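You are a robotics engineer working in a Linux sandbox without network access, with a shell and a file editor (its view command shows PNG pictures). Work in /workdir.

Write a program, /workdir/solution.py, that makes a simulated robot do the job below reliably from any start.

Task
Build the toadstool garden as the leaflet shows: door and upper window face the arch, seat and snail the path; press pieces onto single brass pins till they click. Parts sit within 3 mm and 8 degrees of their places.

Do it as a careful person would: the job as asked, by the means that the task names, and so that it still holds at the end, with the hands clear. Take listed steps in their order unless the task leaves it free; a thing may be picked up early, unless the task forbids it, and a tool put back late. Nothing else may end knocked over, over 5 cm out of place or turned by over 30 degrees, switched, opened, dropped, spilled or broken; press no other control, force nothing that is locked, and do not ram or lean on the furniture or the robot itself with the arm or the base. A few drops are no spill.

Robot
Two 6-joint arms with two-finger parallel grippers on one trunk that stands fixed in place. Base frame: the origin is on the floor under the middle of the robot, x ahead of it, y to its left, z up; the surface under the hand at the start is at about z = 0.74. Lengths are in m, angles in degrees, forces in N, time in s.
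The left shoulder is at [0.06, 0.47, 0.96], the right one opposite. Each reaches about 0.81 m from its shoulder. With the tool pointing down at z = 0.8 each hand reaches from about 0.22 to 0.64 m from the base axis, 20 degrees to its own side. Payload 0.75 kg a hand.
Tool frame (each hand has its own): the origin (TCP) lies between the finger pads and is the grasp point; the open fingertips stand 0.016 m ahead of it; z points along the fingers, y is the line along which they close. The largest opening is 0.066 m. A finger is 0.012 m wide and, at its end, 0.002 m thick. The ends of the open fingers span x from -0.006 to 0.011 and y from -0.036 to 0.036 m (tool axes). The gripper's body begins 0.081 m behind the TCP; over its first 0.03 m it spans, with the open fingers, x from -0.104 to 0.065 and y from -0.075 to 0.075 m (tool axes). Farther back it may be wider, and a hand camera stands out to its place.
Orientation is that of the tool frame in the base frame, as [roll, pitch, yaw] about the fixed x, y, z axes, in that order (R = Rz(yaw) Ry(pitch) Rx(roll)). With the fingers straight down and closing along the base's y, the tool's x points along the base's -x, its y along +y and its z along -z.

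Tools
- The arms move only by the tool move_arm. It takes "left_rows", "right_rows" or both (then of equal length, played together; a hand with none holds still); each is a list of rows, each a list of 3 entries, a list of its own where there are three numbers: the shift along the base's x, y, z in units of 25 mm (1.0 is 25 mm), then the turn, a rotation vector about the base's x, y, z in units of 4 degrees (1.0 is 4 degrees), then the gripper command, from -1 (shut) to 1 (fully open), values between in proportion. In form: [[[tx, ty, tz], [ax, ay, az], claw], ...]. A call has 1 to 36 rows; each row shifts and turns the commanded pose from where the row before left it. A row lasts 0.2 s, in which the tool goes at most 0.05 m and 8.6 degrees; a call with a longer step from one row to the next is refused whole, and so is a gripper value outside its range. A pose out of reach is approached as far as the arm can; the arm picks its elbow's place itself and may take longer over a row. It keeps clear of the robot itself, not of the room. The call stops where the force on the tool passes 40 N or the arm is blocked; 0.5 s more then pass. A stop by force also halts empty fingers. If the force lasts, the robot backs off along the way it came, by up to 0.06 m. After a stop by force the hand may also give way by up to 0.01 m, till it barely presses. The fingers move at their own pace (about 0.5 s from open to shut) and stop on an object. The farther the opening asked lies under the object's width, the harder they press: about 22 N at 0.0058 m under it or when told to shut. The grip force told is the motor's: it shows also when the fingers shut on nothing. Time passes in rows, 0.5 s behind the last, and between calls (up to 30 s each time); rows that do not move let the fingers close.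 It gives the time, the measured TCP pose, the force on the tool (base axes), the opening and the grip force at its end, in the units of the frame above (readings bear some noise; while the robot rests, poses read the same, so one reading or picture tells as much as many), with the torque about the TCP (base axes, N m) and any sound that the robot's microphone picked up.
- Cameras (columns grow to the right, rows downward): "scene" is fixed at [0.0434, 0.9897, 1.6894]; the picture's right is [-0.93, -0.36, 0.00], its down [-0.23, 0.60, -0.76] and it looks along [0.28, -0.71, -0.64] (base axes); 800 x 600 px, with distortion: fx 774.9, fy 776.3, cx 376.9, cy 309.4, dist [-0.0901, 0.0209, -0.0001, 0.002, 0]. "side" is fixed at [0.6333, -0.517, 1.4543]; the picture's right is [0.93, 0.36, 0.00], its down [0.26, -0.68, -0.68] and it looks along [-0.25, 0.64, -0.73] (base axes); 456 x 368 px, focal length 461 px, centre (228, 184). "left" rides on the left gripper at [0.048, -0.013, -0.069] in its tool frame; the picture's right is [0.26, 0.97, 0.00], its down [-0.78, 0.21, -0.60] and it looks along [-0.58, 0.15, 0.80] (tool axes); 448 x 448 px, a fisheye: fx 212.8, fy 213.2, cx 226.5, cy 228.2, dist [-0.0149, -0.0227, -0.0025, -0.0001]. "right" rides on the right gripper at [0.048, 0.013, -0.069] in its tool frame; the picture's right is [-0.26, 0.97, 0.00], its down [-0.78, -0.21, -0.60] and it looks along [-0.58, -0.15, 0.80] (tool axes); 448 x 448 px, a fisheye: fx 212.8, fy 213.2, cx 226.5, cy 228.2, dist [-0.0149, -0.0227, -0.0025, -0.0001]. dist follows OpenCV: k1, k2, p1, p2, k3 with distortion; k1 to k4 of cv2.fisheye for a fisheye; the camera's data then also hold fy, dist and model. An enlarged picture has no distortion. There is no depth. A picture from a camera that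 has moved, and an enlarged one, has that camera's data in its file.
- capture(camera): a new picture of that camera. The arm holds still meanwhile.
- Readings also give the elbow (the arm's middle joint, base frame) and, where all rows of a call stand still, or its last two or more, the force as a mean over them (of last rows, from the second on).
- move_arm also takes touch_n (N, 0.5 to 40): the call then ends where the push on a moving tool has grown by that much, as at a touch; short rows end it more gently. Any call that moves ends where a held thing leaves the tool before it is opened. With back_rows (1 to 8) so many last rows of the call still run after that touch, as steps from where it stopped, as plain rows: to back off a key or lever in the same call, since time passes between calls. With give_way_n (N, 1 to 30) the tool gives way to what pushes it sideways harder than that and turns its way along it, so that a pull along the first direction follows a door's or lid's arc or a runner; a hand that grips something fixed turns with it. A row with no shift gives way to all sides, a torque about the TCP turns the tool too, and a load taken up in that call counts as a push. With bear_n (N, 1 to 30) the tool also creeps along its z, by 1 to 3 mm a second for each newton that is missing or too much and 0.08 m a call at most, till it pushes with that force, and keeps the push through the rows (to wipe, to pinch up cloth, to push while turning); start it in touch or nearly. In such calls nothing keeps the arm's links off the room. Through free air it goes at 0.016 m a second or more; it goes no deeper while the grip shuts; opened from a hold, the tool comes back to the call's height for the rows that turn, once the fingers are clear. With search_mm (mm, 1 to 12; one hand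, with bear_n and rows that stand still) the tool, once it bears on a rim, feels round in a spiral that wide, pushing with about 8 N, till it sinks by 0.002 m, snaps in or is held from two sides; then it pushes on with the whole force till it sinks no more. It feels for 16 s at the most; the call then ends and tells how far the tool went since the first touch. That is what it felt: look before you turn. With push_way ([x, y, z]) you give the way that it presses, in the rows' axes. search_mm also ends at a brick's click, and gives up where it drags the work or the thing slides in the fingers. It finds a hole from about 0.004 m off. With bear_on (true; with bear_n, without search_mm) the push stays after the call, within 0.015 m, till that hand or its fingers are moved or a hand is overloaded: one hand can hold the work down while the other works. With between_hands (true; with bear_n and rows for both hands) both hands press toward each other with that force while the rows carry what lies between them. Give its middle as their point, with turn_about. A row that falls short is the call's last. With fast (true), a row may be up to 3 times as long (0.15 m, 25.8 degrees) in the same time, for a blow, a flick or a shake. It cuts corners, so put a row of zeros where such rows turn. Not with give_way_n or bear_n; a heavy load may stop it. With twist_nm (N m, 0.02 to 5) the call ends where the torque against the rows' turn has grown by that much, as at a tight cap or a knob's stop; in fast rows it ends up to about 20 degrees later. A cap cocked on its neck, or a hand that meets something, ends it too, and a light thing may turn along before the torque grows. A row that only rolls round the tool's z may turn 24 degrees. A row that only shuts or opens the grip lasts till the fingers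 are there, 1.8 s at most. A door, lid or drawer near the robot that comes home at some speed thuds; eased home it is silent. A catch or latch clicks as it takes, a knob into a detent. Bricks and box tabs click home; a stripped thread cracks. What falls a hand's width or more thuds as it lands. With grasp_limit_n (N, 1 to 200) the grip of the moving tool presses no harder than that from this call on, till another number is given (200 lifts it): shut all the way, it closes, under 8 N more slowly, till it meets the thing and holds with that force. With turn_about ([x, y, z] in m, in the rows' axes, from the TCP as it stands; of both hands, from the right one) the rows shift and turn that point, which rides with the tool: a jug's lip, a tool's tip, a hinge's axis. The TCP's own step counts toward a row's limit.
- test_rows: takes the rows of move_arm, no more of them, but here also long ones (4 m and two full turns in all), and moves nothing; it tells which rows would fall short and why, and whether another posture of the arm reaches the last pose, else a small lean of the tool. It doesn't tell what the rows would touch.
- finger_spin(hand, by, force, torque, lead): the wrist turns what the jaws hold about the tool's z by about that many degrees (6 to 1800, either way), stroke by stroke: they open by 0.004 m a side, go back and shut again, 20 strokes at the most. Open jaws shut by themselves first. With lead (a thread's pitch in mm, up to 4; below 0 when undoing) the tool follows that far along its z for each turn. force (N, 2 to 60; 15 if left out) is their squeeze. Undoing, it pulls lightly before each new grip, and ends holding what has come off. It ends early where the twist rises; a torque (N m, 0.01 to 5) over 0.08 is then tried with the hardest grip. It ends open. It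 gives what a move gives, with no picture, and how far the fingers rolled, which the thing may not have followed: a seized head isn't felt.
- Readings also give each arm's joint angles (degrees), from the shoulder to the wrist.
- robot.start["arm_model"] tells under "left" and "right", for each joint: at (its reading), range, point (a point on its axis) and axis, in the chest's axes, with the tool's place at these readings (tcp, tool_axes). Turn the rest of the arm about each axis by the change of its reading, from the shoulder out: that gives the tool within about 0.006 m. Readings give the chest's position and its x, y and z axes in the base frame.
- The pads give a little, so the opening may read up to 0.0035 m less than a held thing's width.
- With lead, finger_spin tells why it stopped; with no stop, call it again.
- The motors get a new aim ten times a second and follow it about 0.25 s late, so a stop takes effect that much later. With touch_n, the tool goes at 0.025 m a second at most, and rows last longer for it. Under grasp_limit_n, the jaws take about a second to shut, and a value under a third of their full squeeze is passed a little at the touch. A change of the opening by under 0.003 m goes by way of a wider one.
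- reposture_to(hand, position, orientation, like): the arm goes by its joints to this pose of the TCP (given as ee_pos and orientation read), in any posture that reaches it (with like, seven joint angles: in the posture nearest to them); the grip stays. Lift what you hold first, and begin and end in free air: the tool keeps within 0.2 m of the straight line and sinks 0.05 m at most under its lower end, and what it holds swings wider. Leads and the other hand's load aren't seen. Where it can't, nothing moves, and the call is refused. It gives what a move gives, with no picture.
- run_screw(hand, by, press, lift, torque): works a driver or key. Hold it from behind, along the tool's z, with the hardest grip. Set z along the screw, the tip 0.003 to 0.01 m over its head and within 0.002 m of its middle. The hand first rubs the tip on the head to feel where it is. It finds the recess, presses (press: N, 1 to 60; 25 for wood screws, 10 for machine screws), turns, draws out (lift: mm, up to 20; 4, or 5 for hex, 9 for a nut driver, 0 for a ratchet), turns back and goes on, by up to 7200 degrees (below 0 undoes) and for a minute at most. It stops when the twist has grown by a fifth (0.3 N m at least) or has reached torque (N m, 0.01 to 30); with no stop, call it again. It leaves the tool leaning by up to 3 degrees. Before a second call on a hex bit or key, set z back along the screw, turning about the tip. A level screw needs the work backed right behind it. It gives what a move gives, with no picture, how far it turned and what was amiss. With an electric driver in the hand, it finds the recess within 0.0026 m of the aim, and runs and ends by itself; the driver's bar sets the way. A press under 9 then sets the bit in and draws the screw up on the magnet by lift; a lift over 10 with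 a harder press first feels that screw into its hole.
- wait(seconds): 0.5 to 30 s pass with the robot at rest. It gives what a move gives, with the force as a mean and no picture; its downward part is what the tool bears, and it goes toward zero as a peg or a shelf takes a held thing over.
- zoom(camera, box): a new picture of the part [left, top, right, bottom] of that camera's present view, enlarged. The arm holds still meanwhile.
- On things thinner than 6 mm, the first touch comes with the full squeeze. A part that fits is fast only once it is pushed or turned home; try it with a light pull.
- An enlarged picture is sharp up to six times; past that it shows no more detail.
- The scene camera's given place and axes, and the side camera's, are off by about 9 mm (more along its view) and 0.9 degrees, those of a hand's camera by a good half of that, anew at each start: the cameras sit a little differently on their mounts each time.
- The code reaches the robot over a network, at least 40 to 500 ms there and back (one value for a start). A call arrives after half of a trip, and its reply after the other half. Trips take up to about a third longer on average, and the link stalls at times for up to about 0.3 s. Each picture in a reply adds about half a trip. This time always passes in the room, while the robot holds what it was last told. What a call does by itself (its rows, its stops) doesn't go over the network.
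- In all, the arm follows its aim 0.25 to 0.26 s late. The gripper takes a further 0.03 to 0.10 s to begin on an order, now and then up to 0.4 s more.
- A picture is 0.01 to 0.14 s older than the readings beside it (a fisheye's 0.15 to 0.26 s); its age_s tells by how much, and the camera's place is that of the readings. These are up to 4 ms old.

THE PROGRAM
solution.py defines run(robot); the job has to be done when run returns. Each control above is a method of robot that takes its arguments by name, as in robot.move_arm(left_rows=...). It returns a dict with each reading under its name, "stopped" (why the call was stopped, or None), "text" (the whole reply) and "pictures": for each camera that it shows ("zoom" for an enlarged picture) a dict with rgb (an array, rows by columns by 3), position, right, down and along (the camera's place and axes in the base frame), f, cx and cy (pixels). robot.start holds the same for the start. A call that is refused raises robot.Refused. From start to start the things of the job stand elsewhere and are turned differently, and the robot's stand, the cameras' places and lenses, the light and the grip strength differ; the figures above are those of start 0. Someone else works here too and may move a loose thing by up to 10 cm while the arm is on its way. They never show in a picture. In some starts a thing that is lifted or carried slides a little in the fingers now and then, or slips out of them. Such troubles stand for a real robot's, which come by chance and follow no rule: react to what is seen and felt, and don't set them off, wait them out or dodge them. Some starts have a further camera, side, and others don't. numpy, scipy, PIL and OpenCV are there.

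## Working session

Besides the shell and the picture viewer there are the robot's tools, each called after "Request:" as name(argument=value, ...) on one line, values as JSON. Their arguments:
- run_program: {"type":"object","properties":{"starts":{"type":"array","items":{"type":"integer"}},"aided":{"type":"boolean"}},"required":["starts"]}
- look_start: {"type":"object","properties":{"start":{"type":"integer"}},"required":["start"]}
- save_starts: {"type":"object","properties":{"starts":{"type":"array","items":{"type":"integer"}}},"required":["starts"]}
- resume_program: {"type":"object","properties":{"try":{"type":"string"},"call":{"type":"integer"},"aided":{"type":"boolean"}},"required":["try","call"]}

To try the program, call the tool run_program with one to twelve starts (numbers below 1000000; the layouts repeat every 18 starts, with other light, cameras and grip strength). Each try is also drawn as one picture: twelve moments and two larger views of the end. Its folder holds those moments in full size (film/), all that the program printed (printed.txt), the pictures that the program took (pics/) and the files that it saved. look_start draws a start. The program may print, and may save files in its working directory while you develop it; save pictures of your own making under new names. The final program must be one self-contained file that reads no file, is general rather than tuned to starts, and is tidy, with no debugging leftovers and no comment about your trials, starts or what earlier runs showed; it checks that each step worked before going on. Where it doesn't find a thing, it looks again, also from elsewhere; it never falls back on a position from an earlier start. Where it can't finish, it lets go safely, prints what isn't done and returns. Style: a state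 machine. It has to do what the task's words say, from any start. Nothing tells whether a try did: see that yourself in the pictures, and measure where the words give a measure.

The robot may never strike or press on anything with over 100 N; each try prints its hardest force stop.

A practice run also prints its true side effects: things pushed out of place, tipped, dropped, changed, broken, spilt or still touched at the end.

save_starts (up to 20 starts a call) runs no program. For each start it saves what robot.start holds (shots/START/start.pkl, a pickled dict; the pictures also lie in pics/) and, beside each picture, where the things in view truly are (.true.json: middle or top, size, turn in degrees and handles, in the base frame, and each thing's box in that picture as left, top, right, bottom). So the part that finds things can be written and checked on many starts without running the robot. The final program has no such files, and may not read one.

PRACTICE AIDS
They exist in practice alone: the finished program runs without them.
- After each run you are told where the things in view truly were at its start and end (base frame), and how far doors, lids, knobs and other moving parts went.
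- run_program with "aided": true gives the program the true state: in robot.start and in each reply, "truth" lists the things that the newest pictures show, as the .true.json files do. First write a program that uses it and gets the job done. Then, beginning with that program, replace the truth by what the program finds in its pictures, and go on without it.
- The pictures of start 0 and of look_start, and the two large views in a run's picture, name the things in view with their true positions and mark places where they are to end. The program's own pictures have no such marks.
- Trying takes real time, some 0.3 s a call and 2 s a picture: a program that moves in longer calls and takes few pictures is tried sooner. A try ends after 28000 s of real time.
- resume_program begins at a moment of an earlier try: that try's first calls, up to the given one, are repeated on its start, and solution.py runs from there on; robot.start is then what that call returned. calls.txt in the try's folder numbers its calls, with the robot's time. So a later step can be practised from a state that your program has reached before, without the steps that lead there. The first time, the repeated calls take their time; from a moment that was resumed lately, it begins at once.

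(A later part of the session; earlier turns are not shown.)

```bash
cd /workdir; wc -l src/*.py; ls dev backup
```

```text
    30 src/a_head.py
    63 src/b_geometry.py
    63 src/c_shapes.py
   202 src/d_kit.py
   211 src/e_vision.py
   112 src/f_lawn.py
   343 src/g_arm.py
   181 src/h_find.py
   299 src/i_room.py
   553 src/k_job.py
  2057 total
backup:
src_pre_fallen

dev:
G_storeys.pkl
arm1.pkl
arm1.py
arm2.py
base0.py
base1.py
base2.py
base3.py
build.py
c2.py
cal2.pkl
cal2.py
cal3.py
carve.py
col.pkl
col.py
col2.py
core.py
cover.py
det.pkl
det.py
det2.py
det3.py
e_kin.py
ed.py
efit.py
fric.py
fric2.py
fric3.py
fric4.py
fric5.py
gauge.pkl
head.py
hooks.py
house.py
k2.py
kin.py
known.py
leaf_full.png
m2.py
m3.py
m4.py
mfit.pkl
mfit.py
moved.py
o1.txt
o2.txt
pics1.pkl
pics2.pkl
plan.py
plan2.py
r1.out
r1.py
r2.out
r2.py
r3.py
rect.py
refit.py
rel.py
rv.py
sm.py
stiff.py
sv.py
sv2.py
t1.py
t2.py
tr.py
v.png
x1.py
x2.py
x3.py
x_close.py
x_drop.py
x_jit.py
x_reach.py
x_survey.py
x_try.py
```

```bash
cd /workdir; cat src/a_head.py src/b_geometry.py src/c_shapes.py src/d_kit.py
```

```text
"""Builds the toadstool garden of the leaflet with two soft arms and their hand cameras.

The grass on the base serves as a ruler: it calibrates the arms and tells where a
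camera is while a piece goes onto its pins. Pieces are found by fitting their
shapes to the pictures. Lengths are in metres and angles in radians, but the
shapes of the kit are given in millimetres.
"""
import copy
import functools
import itertools
import math
import re
from dataclasses import dataclass, replace

import cv2
import numpy as np
from numpy.linalg import norm
from scipy.optimize import least_squares
from scipy.spatial import ConvexHull
from scipy.spatial.transform import Rotation

MM = 0.001
DEG = math.pi / 180
cv2.setNumThreads(1)


class Trouble(Exception):
    """A step did not work out."""


# ---------------------------------------------------------------- geometry

def rot(vector):
    return cv2.Rodrigues(np.asarray(vector, float))[0]


def rot_log(matrix):
    sine = np.array([matrix[2, 1] - matrix[1, 2], matrix[0, 2] - matrix[2, 0], matrix[1, 0] - matrix[0, 1]]) / 2
    cosine, size = (np.trace(matrix) - 1) / 2, math.hypot(*sine) + 1e-12
    return sine * math.atan2(size, cosine) / size if cosine > -0.9 else Rotation.from_matrix(matrix).as_rotvec()


def pose(position=(0, 0, 0), turn=None):
    matrix = np.eye(4)
    matrix[:3, 3] = position
    if turn is not None:
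        matrix[:3, :3] = turn
    return matrix


def upright(x, y, z, yaw=0.0):
    return pose((x, y, z), rot((0, 0, yaw)))


def inv(matrix):
    return pose(-matrix[:3, :3].T @ matrix[:3, 3], matrix[:3, :3].T)


def apply(matrix, points):
    return np.asarray(points, float) @ matrix[:3, :3].T + matrix[:3, 3]


def nudged(matrix, step):
    """The pose shifted by step[:3] and turned about its own origin by step[3:]."""
    return pose(matrix[:3, 3] + step[:3], rot(step[3:]) @ matrix[:3, :3])


def raised(matrix, height):
    return pose(matrix[:3, 3] + (0, 0, height), matrix[:3, :3])


def gap(start, end):
    """The step that nudges one pose into another."""
    return np.r_[end[:3, 3] - start[:3, 3], rot_log(end[:3, :3] @ start[:3, :3].T)]


def yaw_of(matrix):
    return math.atan2(matrix[1, 0] - matrix[0, 1], matrix[0, 0] + matrix[1, 1])


def lean_of(matrix):
    return math.acos(np.clip(matrix[2, 2], -1, 1))


def wrap(angle, period=2 * math.pi):
    return (angle + period / 2) % period - period / 2


def hand_axes(heading, tilt):
    """Tool axes with the fingers leaning towards the heading and the camera trailing."""
    return rot((0, 0, heading)) @ rot((0, math.pi - tilt, 0))




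# ---------------------------------------------------------------- shapes

class Solid:
    """A convex body of one colour; a shape is a list of these."""

    def __init__(self, colour, millimetres):
        points = np.asarray(millimetres, float) * MM
        hull = ConvexHull(points)
        self.colour = colour
        self.points = points[hull.vertices]
        self.planes = np.unique(hull.equations.round(6), axis=0).astype(np.float32)
        self.faces = points[hull.simplices]

    def entry(self, origin, rays):
        """How far along each ray the solid begins; infinite for a miss."""
        slope = rays.astype(np.float32) @ self.planes[:, :3].T
        room = -(self.planes @ np.append(origin, 1).astype(np.float32))
        reach = room / np.where(slope == 0, 1e-12, slope)
        enter = np.where(slope < 0, reach, -np.inf).max(1)
        leave = np.where(slope >= 0, reach, np.inf).min(1)
        return np.where(enter < leave, enter, np.inf)


def skin(shape, spacing):
    """Points all over the surface of a shape."""
    points = []
    for face in np.concatenate([solid.faces for solid in shape]):
        count = int(norm(face - np.roll(face, 1, 0), axis=1).max() / spacing) + 1
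        points.append(face[0] + (np.c_[np.triu_indices(count + 1)] / count) @ (face[1] - face[2], face[2] - face[0]))
    points = np.vstack(points)
    return points[np.unique((points / spacing).round(), axis=0, return_index=True)[1]]


def lathe(profile, x=0.0, y=0.0, sides=24):
    """Points of a body turned about the vertical through (x, y), from (radius, height) pairs."""
    angles = np.arange(sides) * 2 * math.pi / sides
    swell = 2 / (1 + math.cos(math.pi / sides))
    return np.array([(x + r * swell * math.cos(a), y + r * swell * math.sin(a), z)
                     for r, z in profile for a in angles])


def box(xs, ys, zs):
    return np.array(list(itertools.product(xs, ys, zs)), float)


def slab(length, width, corner, low, high):
    return np.vstack([lathe([(corner, low), (corner, high)], x, y, 40)
                      for x in (corner - length / 2, length / 2 - corner)
                      for y in (corner - width / 2, width / 2 - corner)])


def rod(start, end, radius, sides=12):
    start, way = np.array(start, float), np.subtract(end, start)
    turn = Rotation.align_vectors([way], [(0, 0, 1)])[0].as_matrix()
    return lathe([(radius, 0), (radius, norm(way))], sides=sides) @ turn.T + start


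def brass_pin(x, y, z=0.0):
    return Solid("brass", lathe([(2.5, z), (2.5, z + 7.8), (1.3, z + 9)], x, y, 12))


# ---------------------------------------------------------------- the kit

# The base's frame lies in the middle of the lawn, with y from the arch to the ring.
LAWN_SIZE = np.array([240, 170]) * MM
LAWN_HEIGHT = 18 * MM
RING = (0, 32)
PINS = [(-88, 58), (85, 60), (-72, 10), (-70, -36), (55, 8), (73, -34), (-28, -35),
        (33, -23), (33, -43), (93.5, 17), (106.5, 17)]
PINS += [(side * x, y) for side in (-1, 1)
         for x, y in ((106, -18), (106, -54), (37, -71), (73, -71), (14, -71))]
LAWN = [Solid("grass", slab(240, 170, 18, -0.8, 0))]
BASE = LAWN + [brass_pin(x, y) for x, y in PINS]
BASE += [Solid("stone", lathe([(1, 0), (1, 0.05)]) * (6.24, 5.16, 1) + (k % 2 * 2 - 1, -5.1 - 14.28 * k, 0))
         for k in range(6)]
PLINTH = [Solid("brown", slab(240, 170, 18, -18, 0))]
BASE_SKIN = skin(BASE + [Solid("grey", lathe([(23, 0), (23, 7)], *RING))], 1.5 * MM)

# Each colour in shade and in full light, as seen by a camera that shows the grass as GRASS.
GRASS = np.array([90.0, 120.0, 66.0])
COLOURS = {
    "grass": [(40, 56, 32), (115, 148, 84)],
    "mat": [(60, 47, 54), (205, 164, 186)],
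    "wood": [(63, 53, 40), (213, 182, 142)],
    "brass": [(70, 58, 15), (132, 103, 45), (203, 169, 100)],
    "stone": [(110, 105, 100), (190, 185, 175)],
    "black": [(16, 15, 16), (70, 70, 74)],
    "white": [(90, 86, 80), (250, 244, 234)],
    "grey": [(55, 53, 51), (150, 147, 145)],
    "beige": [(62, 53, 43), (132, 117, 98), (228, 208, 176)],
    "brown": [(36, 24, 18), (110, 76, 58)],
    "blue": [(22, 35, 58), (80, 114, 172)],
    "water": [(30, 49, 61), (62, 92, 111)],
    "fir": [(13, 21, 13), (24, 39, 25), (52, 78, 52), (74, 108, 74)],
    "red": [(80, 31, 28), (162, 68, 61), (200, 98, 90)],
    "orange": [(90, 53, 25), (180, 109, 51), (225, 146, 88)],
    "yellow": [(120, 95, 30), (195, 161, 58), (232, 197, 97)],
    "amber": [(125, 104, 50), (185, 158, 95), (225, 200, 140)],
    "pane": [(75, 53, 24), (180, 140, 78)],
    "purple": [(55, 40, 76), (110, 85, 149), (140, 115, 182)],
}


@dataclass
class Grip:
    """Where the pads meet a piece, in millimetres and degrees in the piece's frame."""
    spot: tuple
    width: float                # at the pads
    headings: tuple = tuple(range(0, 360, 15))
    skew: float = 0             # how far off these headings the hand may come
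    rest: float = 0             # how much of that is left once the pads have turned the piece by shutting
    cost: float = 0.0


ALONG, ACROSS, FROM_THE_FRONT = (0, 180), (90, 270), tuple(range(30, 151, 15))


class Kind:
    """A sort of piece, in a frame that lies in the middle of its foot.

    key is a colour that it shows from above and the height of that patch; flank is the same for when it has fallen.
    period is the turn after which it looks the same, and falls are the turns about x at which it can lie.
    """

    def __init__(self, name, key, shape, grips, period=0, depth=9, clicks=False, falls=(), flank=None):
        self.name, self.grips, self.clicks = name, grips, clicks
        self.colour, self.core = key[0], np.array([0, 0, key[1] * MM])
        self.flank, self.waist = (flank or key)[0], np.array([0, 0, (flank or key)[1] * MM])
        self.shape = [Solid(colour, points) for colour, points in shape]
        self.period, self.depth = period * DEG, depth * MM
        self.skin = skin(self.shape, 1.5 * MM)
        self.height = self.skin[:, 2].max()
        self.radius = norm(self.skin[:, :2], axis=1).max()
        self.postures = [np.eye(4)] + [self.resting(pose(turn=rot((angle * DEG, 0, 0))) @ pose(-self.waist), 0)
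                                       for angle in falls]

    def resting(self, place, level):
        """The pose lowered or raised till the piece just touches this level."""
        return raised(place, level - apply(place, self.skin)[:, 2].min())

    def posture_near(self, place):
        return max(self.postures, key=lambda posture: posture[2, :3] @ place[2, :3])

    def period_at(self, place):
        """The turn about the vertical after which the piece looks as in this pose; 0 if it always does."""
        return 2 * math.pi if has_fallen(place) else self.period


def has_fallen(place):
    return lean_of(place) > 50 * DEG


def window(angle, back, front, height):
    return "brown", rod((0, -back, height), (0, -front, height), 6.75, 16) @ rot((0, 0, angle * DEG)).T


def toadstool(colour):
    return Kind(colour + " toadstool", (colour, 26),
                [("beige", lathe([(9.25, 0), (9.25, 4), (6.9, 20)])),
                 (colour, lathe([(13.6, 20.8), (13.85, 23), (13.45, 27), (11.75, 31), (8.15, 34), (1, 36.1)]))],
                [Grip((0, 0, 24), 27), Grip((0, 0, 28), 27, cost=8)], clicks=True, falls=[77])


BOW = [(14 * math.cos(a), 0, 37 + 13.85 * math.sin(a)) for a in np.linspace(0, math.pi, 9)]
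FENCE = Kind("fence", ("white", 16),
             [("white", lathe([(5.8, 0), (5.8, 26.9), (3.5, 30)], x)) for x in (-18, 18)]
             + [("white", np.r_[box((x - 2.6, x + 2.6), (-2.5, 2.5), (3, 24.8)), box((x,), (-2.5, 2.5), (27.9,))])
                for x in (-8, 0, 8)]
             + [("white", box((-13, 13), (-1.5, 1.5), (z - 1.4, z + 1.4))) for z in (9.4, 20.4)],
             [Grip((-18, 0, 17), 11.6, (0,), 60, 24), Grip((18, 0, 17), 11.6, (180,), 60, 24),
              Grip((18, 0, 17), 11.6, (0,)), Grip((-18, 0, 17), 11.6, (180,)),
              Grip((0, 0, 17), 47.6, ACROSS, cost=3)], period=180, falls=[90])
ARCH = Kind("arch", ("brown", 50),
            [("brown", lathe([(5.75, 0), (5.75, 35.8), (4.6, 37)], x)) for x in (-14, 14)]
            + [("brown", rod(start, end, 3.85)) for start, end in zip(BOW, BOW[1:])],
            [Grip((-14, 0, 22), 11.4, (0,), 60, 60), Grip((14, 0, 22), 11.4, (180,), 60, 60),
             Grip((14, 0, 24), 11.4, (0,)), Grip((-14, 0, 24), 11.4, (180,)),
             Grip((0, 0, 28), 39.4, ACROSS, cost=3)], period=180, falls=[90], flank=("brown", 28))
SEAT = Kind("seat", ("blue", 15),
            [("blue", lathe([(5.7, 0), (5.7, 14)], x)) for x in (-10, 10)]
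            + [("blue", box((-17.8, 17.8), (-7.9, 7.9), (13.4, 16.7))),
               ("blue", box((-17.8, 17.8), (5.1, 7.9), (15, 29.6)))],
            [Grip((0, 0, 15.5), 15.8, ALONG, 48), Grip((0, 3, 16), 36, ACROSS, 12),
             Grip((0, 0, 19.5), 15.8, ALONG, 48, cost=8), Grip((0, 3, 20), 36, ACROSS, 12, cost=8)],
            period=360, falls=[-90, 81])
SNAIL = Kind("snail", ("orange", 22),
             [("beige", lathe([(5.8, 0), (5.8, 11.2), (4, 12.7)], x)) for x in (-6.5, 6.5)]
             + [("orange", rod((3, -3.1, 21.9), (3, 3.1, 21.9), 10.45, 24)),
                ("brown", rod((2.4, -6.4, 21.5), (2.4, 6.4, 21.5), 6.1, 16)),
                ("beige", rod((-7, 0, 10.7), (-14.2, 0, 16), 3.9)),
                ("beige", rod((-14.2, 0, 16), (-17.4, 0, 22.1), 3.9))],
             [Grip((3, 0, 22), 11.8, ALONG, 60), Grip((3, 0, 26), 11.8, ALONG, 60, cost=8),
              Grip((-4, 0, 22), 34.7, ACROSS, cost=8)], period=360, falls=[-88, 88])
LAMP = Kind("lamp", ("black", 56),
            [("black", lathe([(9.45, 0), (9.45, 3), (5.9, 5)])), ("black", lathe([(5.9, 5), (5.9, 13.7), (3, 17.2)])),
             ("black", lathe([(3, 17.2), (3, 41.9)], sides=12)), ("brass", lathe([(6.2, 41.9), (6.45, 53.9)])),
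             ("black", lathe([(8.45, 53.9), (8.45, 55.5), (1, 61.4)]))],
            [Grip((0, 0, 14.5), 11.8), Grip((0, 0, 54.5), 16.9, cost=15)], clicks=True, falls=[91])
WELL = Kind("well", ("water", 20),
            [("grey", lathe([(14.5, 0), (15.1, 3), (15.25, 19), (14.2, 21.1)])),
             ("water", lathe([(10.5, 20), (10.5, 20.5)]))],
            [Grip((0, 0, 14), 29), Grip((0, 0, 20), 29, cost=8)], clicks=True, falls=[90], flank=("grey", 10))
TREE = Kind("tree", ("fir", 25),
            [("brown", lathe([(11, 0), (11, 2), (6, 11)])),
             ("fir", lathe([(12, 11.7), (16.4, 15.7), (16.4, 20.7), (11, 32)], sides=20)),
             ("fir", lathe([(14, 30.6), (14, 35.8), (9, 48)], sides=20)),
             ("fir", lathe([(9.3, 45), (9.3, 49.1), (0.6, 66.1)], sides=20))],
            [Grip((0, 0, 17), 31), Grip((0, 0, 34.5), 27, cost=10)], clicks=True, falls=[99])
TEA_LIGHT = Kind("tea light", ("white", 10),
                 [("white", lathe([(18.55, 0), (18.55, 15.6), (18.3, 16)], sides=32)),
                  ("amber", lathe([(2.6, 16), (4.35, 22.4), (0.8, 33.5)], sides=12))],
                 [Grip((0, 0, 16), 36.8), Grip((0, 0, 19), 36.8, cost=8)], depth=7, falls=[90])
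LOWER = Kind("lower storey", ("beige", 30),
             [("beige", lathe([(27.9, 0), (28.85, 10), (28.55, 25), (27.4, 45.6)], sides=36)),
              ("brown", np.r_[box((-8.9, 8.9), (-27.3, -27.9), (1, 25.9)), box((-3.4, 3.4), (-27.8, -28.5), (1, 28.8))]),
              window(75, 27.8, 28.7, 25.4), window(-75, 27.8, 28.7, 25.4)],
             [Grip((0, 0, 39), 56)], period=360, depth=7, falls=[92])
UPPER = Kind("upper storey", ("beige", 36),
             [("beige", lathe([(22, 0), (22, 6.8)], sides=36)),
              ("brown", lathe([(28.4, 6.8), (28.4, 10.85)], sides=36)),
              ("beige", lathe([(25.5, 10.85), (23.5, 43.9)], sides=36)),
              ("beige", lathe([(5.9, 43.9), (5.9, 52.8), (4, 54)])), window(0, 23.9, 25.3, 23.55)],
             [Grip((0, 0, 37), 48, FROM_THE_FRONT), Grip((0, 0, 37), 48, cost=3), Grip((0, 0, 54.5), 11.8, cost=10)],
             period=360, depth=6, falls=[98.5])
ROOF = Kind("roof", ("red", 12),
            [("red", lathe([(45.2, 0), (47, 4), (45, 10), (40.4, 17), (33.6, 24), (23.4, 30), (15, 33), (9, 35)], sides=40)),
             ("beige", lathe([(10.8, 34), (10.05, 53.2)])), ("brass", lathe([(2.4, 53.2), (2.4, 60.8), (1.2, 62)], sides=12))],
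            [Grip((0, 0, 45), 20)], depth=10)
CAP = Kind("small cap", ("red", 9),
           [("red", lathe([(17.5, 0), (17.8, 4), (17.6, 8), (14.4, 13), (9.8, 18), (5.5, 22)], sides=32)),
            ("red", lathe([(4.5, 22), (1, 28)], sides=12))],
           [Grip((0, 0, 8.5), 34)], clicks=True)
ORANGE, PURPLE, YELLOW = (toadstool(colour) for colour in ("orange", "purple", "yellow"))

STOREYS = (LOWER, UPPER)
REVERSIBLE = (SNAIL, SEAT)      # these fit their pins the wrong way round too
KINDS = [ROOF, UPPER, LOWER, TEA_LIGHT, TREE, CAP, WELL, SEAT, PURPLE, YELLOW, ORANGE, SNAIL, LAMP, ARCH, FENCE]


@dataclass(eq=False)
class Slot:
    """Where a piece belongs: the leaflet's step, and x, y, z and yaw on the base."""
    step: int
    kind: Kind
    spot: tuple

    @property
    def place(self):
        return upright(*np.multiply(self.spot, (MM, MM, MM, DEG)))


LEAFLET = [
    Slot(2, FENCE, (-106, -36, 0, 90)), Slot(2, FENCE, (106, -36, 0, 90)),
    Slot(2, FENCE, (-55, -71, 0, 0)), Slot(2, FENCE, (55, -71, 0, 0)), Slot(2, ARCH, (0, -71, 0, 0)),
    Slot(3, SNAIL, (100, 17, 0, 0)), Slot(3, SEAT, (33, -33, 0, -90)), Slot(3, LAMP, (-28, -35, 0, 0)),
    Slot(4, WELL, (73, -34, 0, 0)), Slot(4, ORANGE, (55, 8, 0, 0)),
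    Slot(4, PURPLE, (-70, -36, 0, 0)), Slot(4, YELLOW, (-72, 10, 0, 0)),
    Slot(5, TEA_LIGHT, (*RING, 0, 0)), Slot(5, TREE, (-88, 58, 0, 0)), Slot(5, TREE, (85, 60, 0, 0)),
]
HOUSE = [Slot(6, LOWER, (*RING, 0, 0)), Slot(7, UPPER, (*RING, 40, 0)),
         Slot(8, ROOF, (*RING, 84, 0)), Slot(9, CAP, (*RING, 137, 0))]
LEAFLET += HOUSE
UNDER = dict(zip(HOUSE[1:], HOUSE))
```

```bash
cd /workdir; cat src/i_room.py
```

```text
# ---------------------------------------------------------------- room to move

PASSING_HEIGHT = 18 * MM
FINGER_SKIN = skin([Solid("black", finger_points(0)[0])], 4 * MM)
HAND_SKIN = skin([Solid("black", box(*sides)) for sides in (
    ((-24, 24), (-75, 75), (-72, -100)),     # rail
    ((20, 65), (-32, 32), (-69, -100)),      # hand camera
    ((-110, -20), (-24, 24), (-92, -135)),   # housing on the other side
    ((-38, 38), (-35, 35), (-100, -235)))], 10 * MM)


def hand_points(opening):
    finger = FINGER_SKIN + (0, opening / 2, 0)
    return np.vstack([finger, finger * (1, -1, 1), HAND_SKIN])


def cells_of(points):
    columns, rows = np.clip(((points[:, :2] - CORNER) / CELL).round().astype(int), 0, np.subtract(CELLS, 1)).T
    return rows, columns


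def heights_of(point_sets):
    heights = np.zeros(CELLS[::-1], np.float32)
    for points in point_sets:
        np.maximum.at(heights, cells_of(points), points[:, 2].astype(np.float32))
    return cv2.morphologyEx(heights, cv2.MORPH_CLOSE, np.ones((3, 3)))


def find_mat(pictures, table):
    """The cells of the table's map that the craft mat covers."""
    seen = np.max([on_level(picture, picture.likeness("mat"), table) for picture in pictures], 0) > 0.8
    seen = cv2.morphologyEx(seen.astype(np.uint8), cv2.MORPH_OPEN, np.ones((5, 5)))
    outlines = cv2.findContours(seen, cv2.RETR_EXTERNAL, cv2.CHAIN_APPROX_SIMPLE)[0]
    if not outlines:
        raise Trouble("the mat was not seen")
    return cv2.fillConvexPoly(seen * 0, cv2.convexHull(max(outlines, key=cv2.contourArea)), 1) > 0


def carve_clutter(pictures, table, mat, known):
    """Heights of all that is neither table nor one of the known (shape, place) pairs.

    Space is free where enough pictures look through it onto the table, or into a known thing up to its far side.
    """
    edge = CORNER[1] + CELL * np.argmax(mat.sum(1) > 40)
    cells = CORNER + CELL * np.moveaxis(np.indices(CELLS[::-1])[::-1], 0, -1)
    levels = table + np.arange(0.005, 0.1, 0.01)
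    votes = np.zeros((len(levels), *CELLS[::-1]), np.int16)
    for picture in pictures:
        eye, pixels = picture.place[:2, 3], np.moveaxis(np.indices(picture.size[::-1])[::-1], 0, -1)
        next_bench = picture.onto_level(pixels, table)[..., 1] < edge
        tops = [picture.likeness(colour) for colour in ("mat", "wood")]
        tops += [picture.likeness(colour) * next_bench for colour in ("grey", "black")]
        sight = (cv2.blur(np.max(tops, 0), (3, 3)) > 0.65).astype(np.float32)
        far_sides = [max(norm(apply(place, solid.points)[:, :2] - eye, axis=1).max() for solid in shape) + 0.012
                     for shape, place in known]
        for far_side, (shape, place) in sorted(zip(far_sides, known), key=lambda pair: -pair[0]):
            if picture.holds(picture.project(place[:3, 3]), -150):
                sight[picture.cover(shape, place, 5)] = far_side
        sight = cv2.morphologyEx(sight, cv2.MORPH_CLOSE, np.ones((7, 7)))
        sight = np.where(sight > 0, sight, -1) * picture.open_view
        seen = np.array([on_level(picture, sight, level) for level in levels])
        votes += 3 * (seen > norm(cells - eye, axis=2)) - (seen < 0)
    solid = np.cumprod(votes <= 0, 0, np.uint8)
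    heights = (solid[0] * (table + 0.005 + 0.01 * solid.sum(0))).astype(np.float32)
    return cv2.morphologyEx(heights, cv2.MORPH_OPEN, np.ones((3, 3)))


class Room:
    """The heights of all that stands on the table, grown by one margin after another.

    Of the clutter only an upper bound is known, so the hand may brush that bound if there is no other way.
    """

    def __init__(self, known, clutter, table, mat):
        self.table, self.mat = table, mat
        heights = np.maximum(known, clutter)
        self.certain = np.maximum(known, cv2.erode(clutter, np.ones((25, 25))))
        layers = [heights]
        for k in range(7):
            layers.append(cv2.dilate(layers[-1], cv2.getStructuringElement(k % 2, (3, 3))) + 0.4 * CELL)
        self.heights, self.layers = heights, np.stack(layers, -1)
        self.skyline = cv2.dilate(np.maximum(heights, np.float32(table)), np.ones((25, 25))) + PASSING_HEIGHT

    def crowding(self, points):
        """A cost that grows as the points come near anything; infinite if they would hit it."""
        cells, levels = cells_of(points), points[:, 2]
        if levels.min() < self.table + 0.5 * MM or (levels <= self.certain[cells]).any():
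            return math.inf
        within = levels[:, None] <= self.layers[cells]
        clearance = CELL * (np.sum(~within.any(0)) - 1)
        return (max(0.01 - clearance, 0) / 0.004) ** 2 + 5 * within[:, 0].sum()

    def lift_needed(self, points):
        """How much the points must rise to pass over everything near them."""
        return np.max(self.skyline[cells_of(points)] - points[:, 2])

    def free_spots(self, radius):
        """(cost, point) of the roomiest place in each part of the mat and of the lawn."""
        spots = []
        for level, cost in ((self.table, 0), (self.table + LAWN_HEIGHT, 3)):
            flat = self.mat & (np.abs(np.maximum(self.heights, self.table) - level) < 2 * MM)
            space = cv2.distanceTransform(flat.astype(np.uint8), cv2.DIST_L2, 3) * CELL - radius
            for x, y in itertools.product(np.arange(0.28, 0.6, 0.08), np.arange(-0.36, 0.32, 0.08)):
                points = box(np.linspace(x, x + 0.075, 16), np.linspace(y, y + 0.075, 16), (level,))
                spaces = space[cells_of(points)]
                if spaces.max() > 7 * MM:
                    spots.append((cost + (12 * MM / spaces.max()) ** 2, points[spaces.argmax()]))
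        return sorted(spots, key=lambda spot: spot[0])


# ---------------------------------------------------------------- choosing grasps

TILTS = (0, 10, 20, 30, 40, 46, 49, 52, 55, 58)
FALLEN_TILTS = (30, 34, 38, 42, 46, 49, 52, 55, 58, 70, 90, 110, 130)    # from a fallen piece's own axis
TILT_RANGE = (-47 * DEG, 59 * DEG)
PICK_MARGIN, DROP_MARGIN = 4.5 * MM, 2.5 * MM     # between the open fingers and the piece


def hand_at(spot, heading, tilt):
    return pose(spot, hand_axes(heading * DEG, tilt * DEG)) @ pose(-PAD)


class Stance:
    """A pose of the hand in a piece's frame; its tilt, and the piece's width between the fingers, in this posture."""

    def __init__(self, kind, tool, posture=np.eye(4)):
        level = posture @ tool
        self.tool, self.tilt = tool, math.atan2(-level[2, 0], -level[2, 2])
        heading = math.atan2(-level[0, 1], level[1, 1]) + math.pi * (self.tilt < -DEG)
        ahead, across, up = ((apply(posture, kind.skin[::3]) - apply(level, PAD)) @ rot((0, 0, heading))).T
        between = (up > -9 * MM) & (ahead < 11 * MM + max(0.4 - math.tan(abs(self.tilt)), 0) * up)
        self.span = 2 * np.abs(across[between]).max()

    @property
    def possible(self):
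        return TILT_RANGE[0] < self.tilt < TILT_RANGE[1]

    def opening(self, margin):
        return min(self.span + 2 * margin, FULL_OPENING)

    def shifted(self, tool):
        stance = copy.copy(self)
        stance.tool = tool
        return stance


@dataclass(eq=False)
class Grasp:
    arm: Arm
    spot: np.ndarray
    width: float
    before: Stance      # as the fingers come down
    after: Stance       # once they have shut
    cost: float


@functools.cache
def grasps_of(kind, arms):
    grasps = []
    for grip in kind.grips:
        spot = np.multiply(grip.spot, MM)
        for heading, skew, tilt in itertools.product(grip.headings, np.arange(-grip.skew, grip.skew + 1, 12), TILTS):
            rest = np.clip(skew, -grip.rest, grip.rest)
            before, after = (Stance(kind, hand_at(spot, heading + off, tilt)) for off in (skew, rest))
            cost = grip.cost + ((tilt - 10) / 25) ** 2 + (skew / 14) ** 2 + ((skew - rest) / 14) ** 2
            grasps += [Grasp(arm, spot, grip.width * MM, before, after, cost) for arm in arms]
    return grasps


def grasps_along(kind, place, arms):
    """Grasps on a fallen piece, with a finger on either side of its axis."""
    grasps, up = [], place[2, :3]
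    for grip, heading, sign, tilt in itertools.product(kind.grips, ACROSS, (1, -1), FALLEN_TILTS):
        spot = np.multiply(grip.spot, MM)
        spot += up * max((kind.skin @ up).min() + 9 * MM - spot @ up, 0)
        stance = Stance(kind, hand_at(spot, heading, sign * tilt), place)
        if heading in grip.headings and stance.possible:
            cost = grip.cost + (stance.tilt / (30 * DEG)) ** 2
            grasps += [Grasp(arm, spot, grip.width * MM, stance, stance, cost) for arm in arms]
    return grasps


@dataclass
class Move:
    """One way to pick a piece up and put it down."""
    cost: float = math.inf
    grasp: Grasp = None
    place: np.ndarray = None
    piece: Piece = None
    slot: Slot = None
    own: np.ndarray = None      # the place on the base, if the move ends there


def cheapest(moves):
    return min(moves, key=lambda move: move.cost, default=Move())


class Planner:
    """Rates ways to move one piece by how easily the arms reach and how much room the hand has."""

    def __init__(self, room, arms, piece, picks=None):
        self.room, self.piece, self.known = room, piece, {}
        self.turn_matters = piece.kind.period_at(piece.place) > 0
        self.grasps = grasps_along(piece.kind, piece.place, arms) if piece.fallen else grasps_of(piece.kind, arms)
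        self.picks = self.picks_at(piece.place, self.grasps) if picks is None else picks

    def rate(self, arm, stance, place, margin):
        tool, opening = place @ stance.tool, stance.opening(margin)
        key = arm, round(opening, 3), (tool.round(4) + 0.0).tobytes()
            self.known[key] = self.rate_pose(arm, tool, opening)

    def rate_pose(self, arm, tool, opening):
        stretch = max(arm.stretch(tool), arm.stretch(raised(tool, 0.03)))
        if stretch > LONGEST_REACH or not arm.reaches(tool, LONGEST_REACH):
            return math.inf
        joints = arm.inverse(tool)
        return (self.room.crowding(apply(tool, hand_points(opening)))
                + (max(stretch - 0.54, 0) / 0.035) ** 2 + (max(stretch - EASY_REACH, 0) / 0.003) ** 2
                + (max(30 * DEG - joints[4], 0) / (10 * DEG)) ** 2 + (joints[5] / (150 * DEG)) ** 2)

    def picks_at(self, place, grasps):
        """The grasps that can pick the piece up from this place, best first."""
        moves = [Move(grasp.cost + self.rate(grasp.arm, grasp.before, place, PICK_MARGIN), grasp) for grasp in grasps]
        return sorted((move for move in moves if move.cost < math.inf), key=lambda move: move.cost)

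    def drop(self, grasp, places, cost=0.0):
        """The best of these places to put the piece down."""
        return cheapest(Move(cost + self.rate(grasp.arm, grasp.after, place, DROP_MARGIN), grasp, place, self.piece)
                        for place in places)

    def carry(self, picks, places, limit=math.inf):
        best = Move()
        for pick in picks:
            if pick.cost < min(best.cost, limit):
                best = cheapest([best, self.drop(pick.grasp, places, pick.cost)])
        return best

    def direct(self, slot, goal):
        """The best way straight to the piece's place in the garden."""
        return replace(self.carry(self.picks, alike(slot.kind, goal)), slot=slot)

    def distinct(self, moves):
        """The possible moves, best first; for a round piece just one for each arm and tilt."""
        chosen = {}
        for move in sorted(moves, key=lambda move: move.cost):
            if move.cost < math.inf:
                grasp = move.grasp
                chosen.setdefault(grasp if self.turn_matters else (grasp.arm, round(grasp.after.tilt, 3)), move)
        return list(chosen.values())

    def to_spot(self, firsts, posture, wanted=lambda place: True, lasts=None):
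        """The best way to a wanted free place, counting the best of the last moves, if any, from there on."""
        best = Move()
        for cost, spot in self.room.free_spots(norm(apply(posture, self.piece.kind.skin)[:, :2], axis=1).max()):
            turns = [upright(*spot, yaw * DEG) @ posture for yaw in range(0, 360, 20)]
            for places in [[place] for place in turns] if self.turn_matters else [turns]:
                move = self.carry(firsts, list(filter(wanted, places)), best.cost - cost)
                move.cost += cost
                if move.cost < best.cost and lasts is not None:
                    move.cost += min((last.cost + self.rate(last.grasp.arm, last.grasp.before, place, PICK_MARGIN)
                                      for last in lasts if move.cost + last.cost < best.cost for place in places),
                                     default=math.inf)
                best = cheapest([best, move])
        return best

    def detour(self, goal=None, wanted=lambda place: True):
        """The best way to a wanted place on the table, and from there with a new grasp to the goal, if any."""
        kind, lasts = self.piece.kind, None
        if goal is not None:
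            lasts = self.distinct(self.drop(grasp, alike(kind, goal), grasp.cost) for grasp in self.grasps)
        return self.to_spot(self.distinct(self.picks), kind.posture_near(self.piece.place), wanted, lasts)

    def stand_up(self):
        """The best way to stand a fallen piece on its foot, or to lay it where that is easier."""
        piece = self.piece
        grasps = [replace(grasp, after=Stance(piece.kind, grasp.before.tool)) for grasp in self.grasps]
        lasts = self.distinct(self.to_spot([Move(grasp.cost, grasp)], np.eye(4))
                              for grasp in grasps if grasp.after.possible)
        move = cheapest(replace(last, cost=last.cost + self.rate(last.grasp.arm, last.grasp.before, piece.place,
                                                                 PICK_MARGIN)) for last in lasts)
        aside = self.to_spot(self.picks, piece.kind.posture_near(piece.place), lasts=lasts)
        return aside if aside.cost + 5 + 10 * piece.detours < move.cost else move


def rocked(kind, place):
    """The pose that a leaning piece takes as it rocks about its lowest point till it rests."""
    points = apply(place, kind.skin)
    lowest = points[points[:, 2].argmin()]
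    turn = Rotation.align_vectors([(0, 0, 1)], [place[:3, :3] @ kind.posture_near(place)[2, :3]])[0].as_matrix()
    return kind.resting(pose(lowest, turn) @ pose(-lowest) @ place, lowest[2])


def alike(kind, place):
    """All poses in which the piece looks as it does in this one."""
    return [place @ upright(0, 0, 0, yaw) for yaw in np.arange(0, 359 * DEG, kind.period or 15 * DEG)]
```

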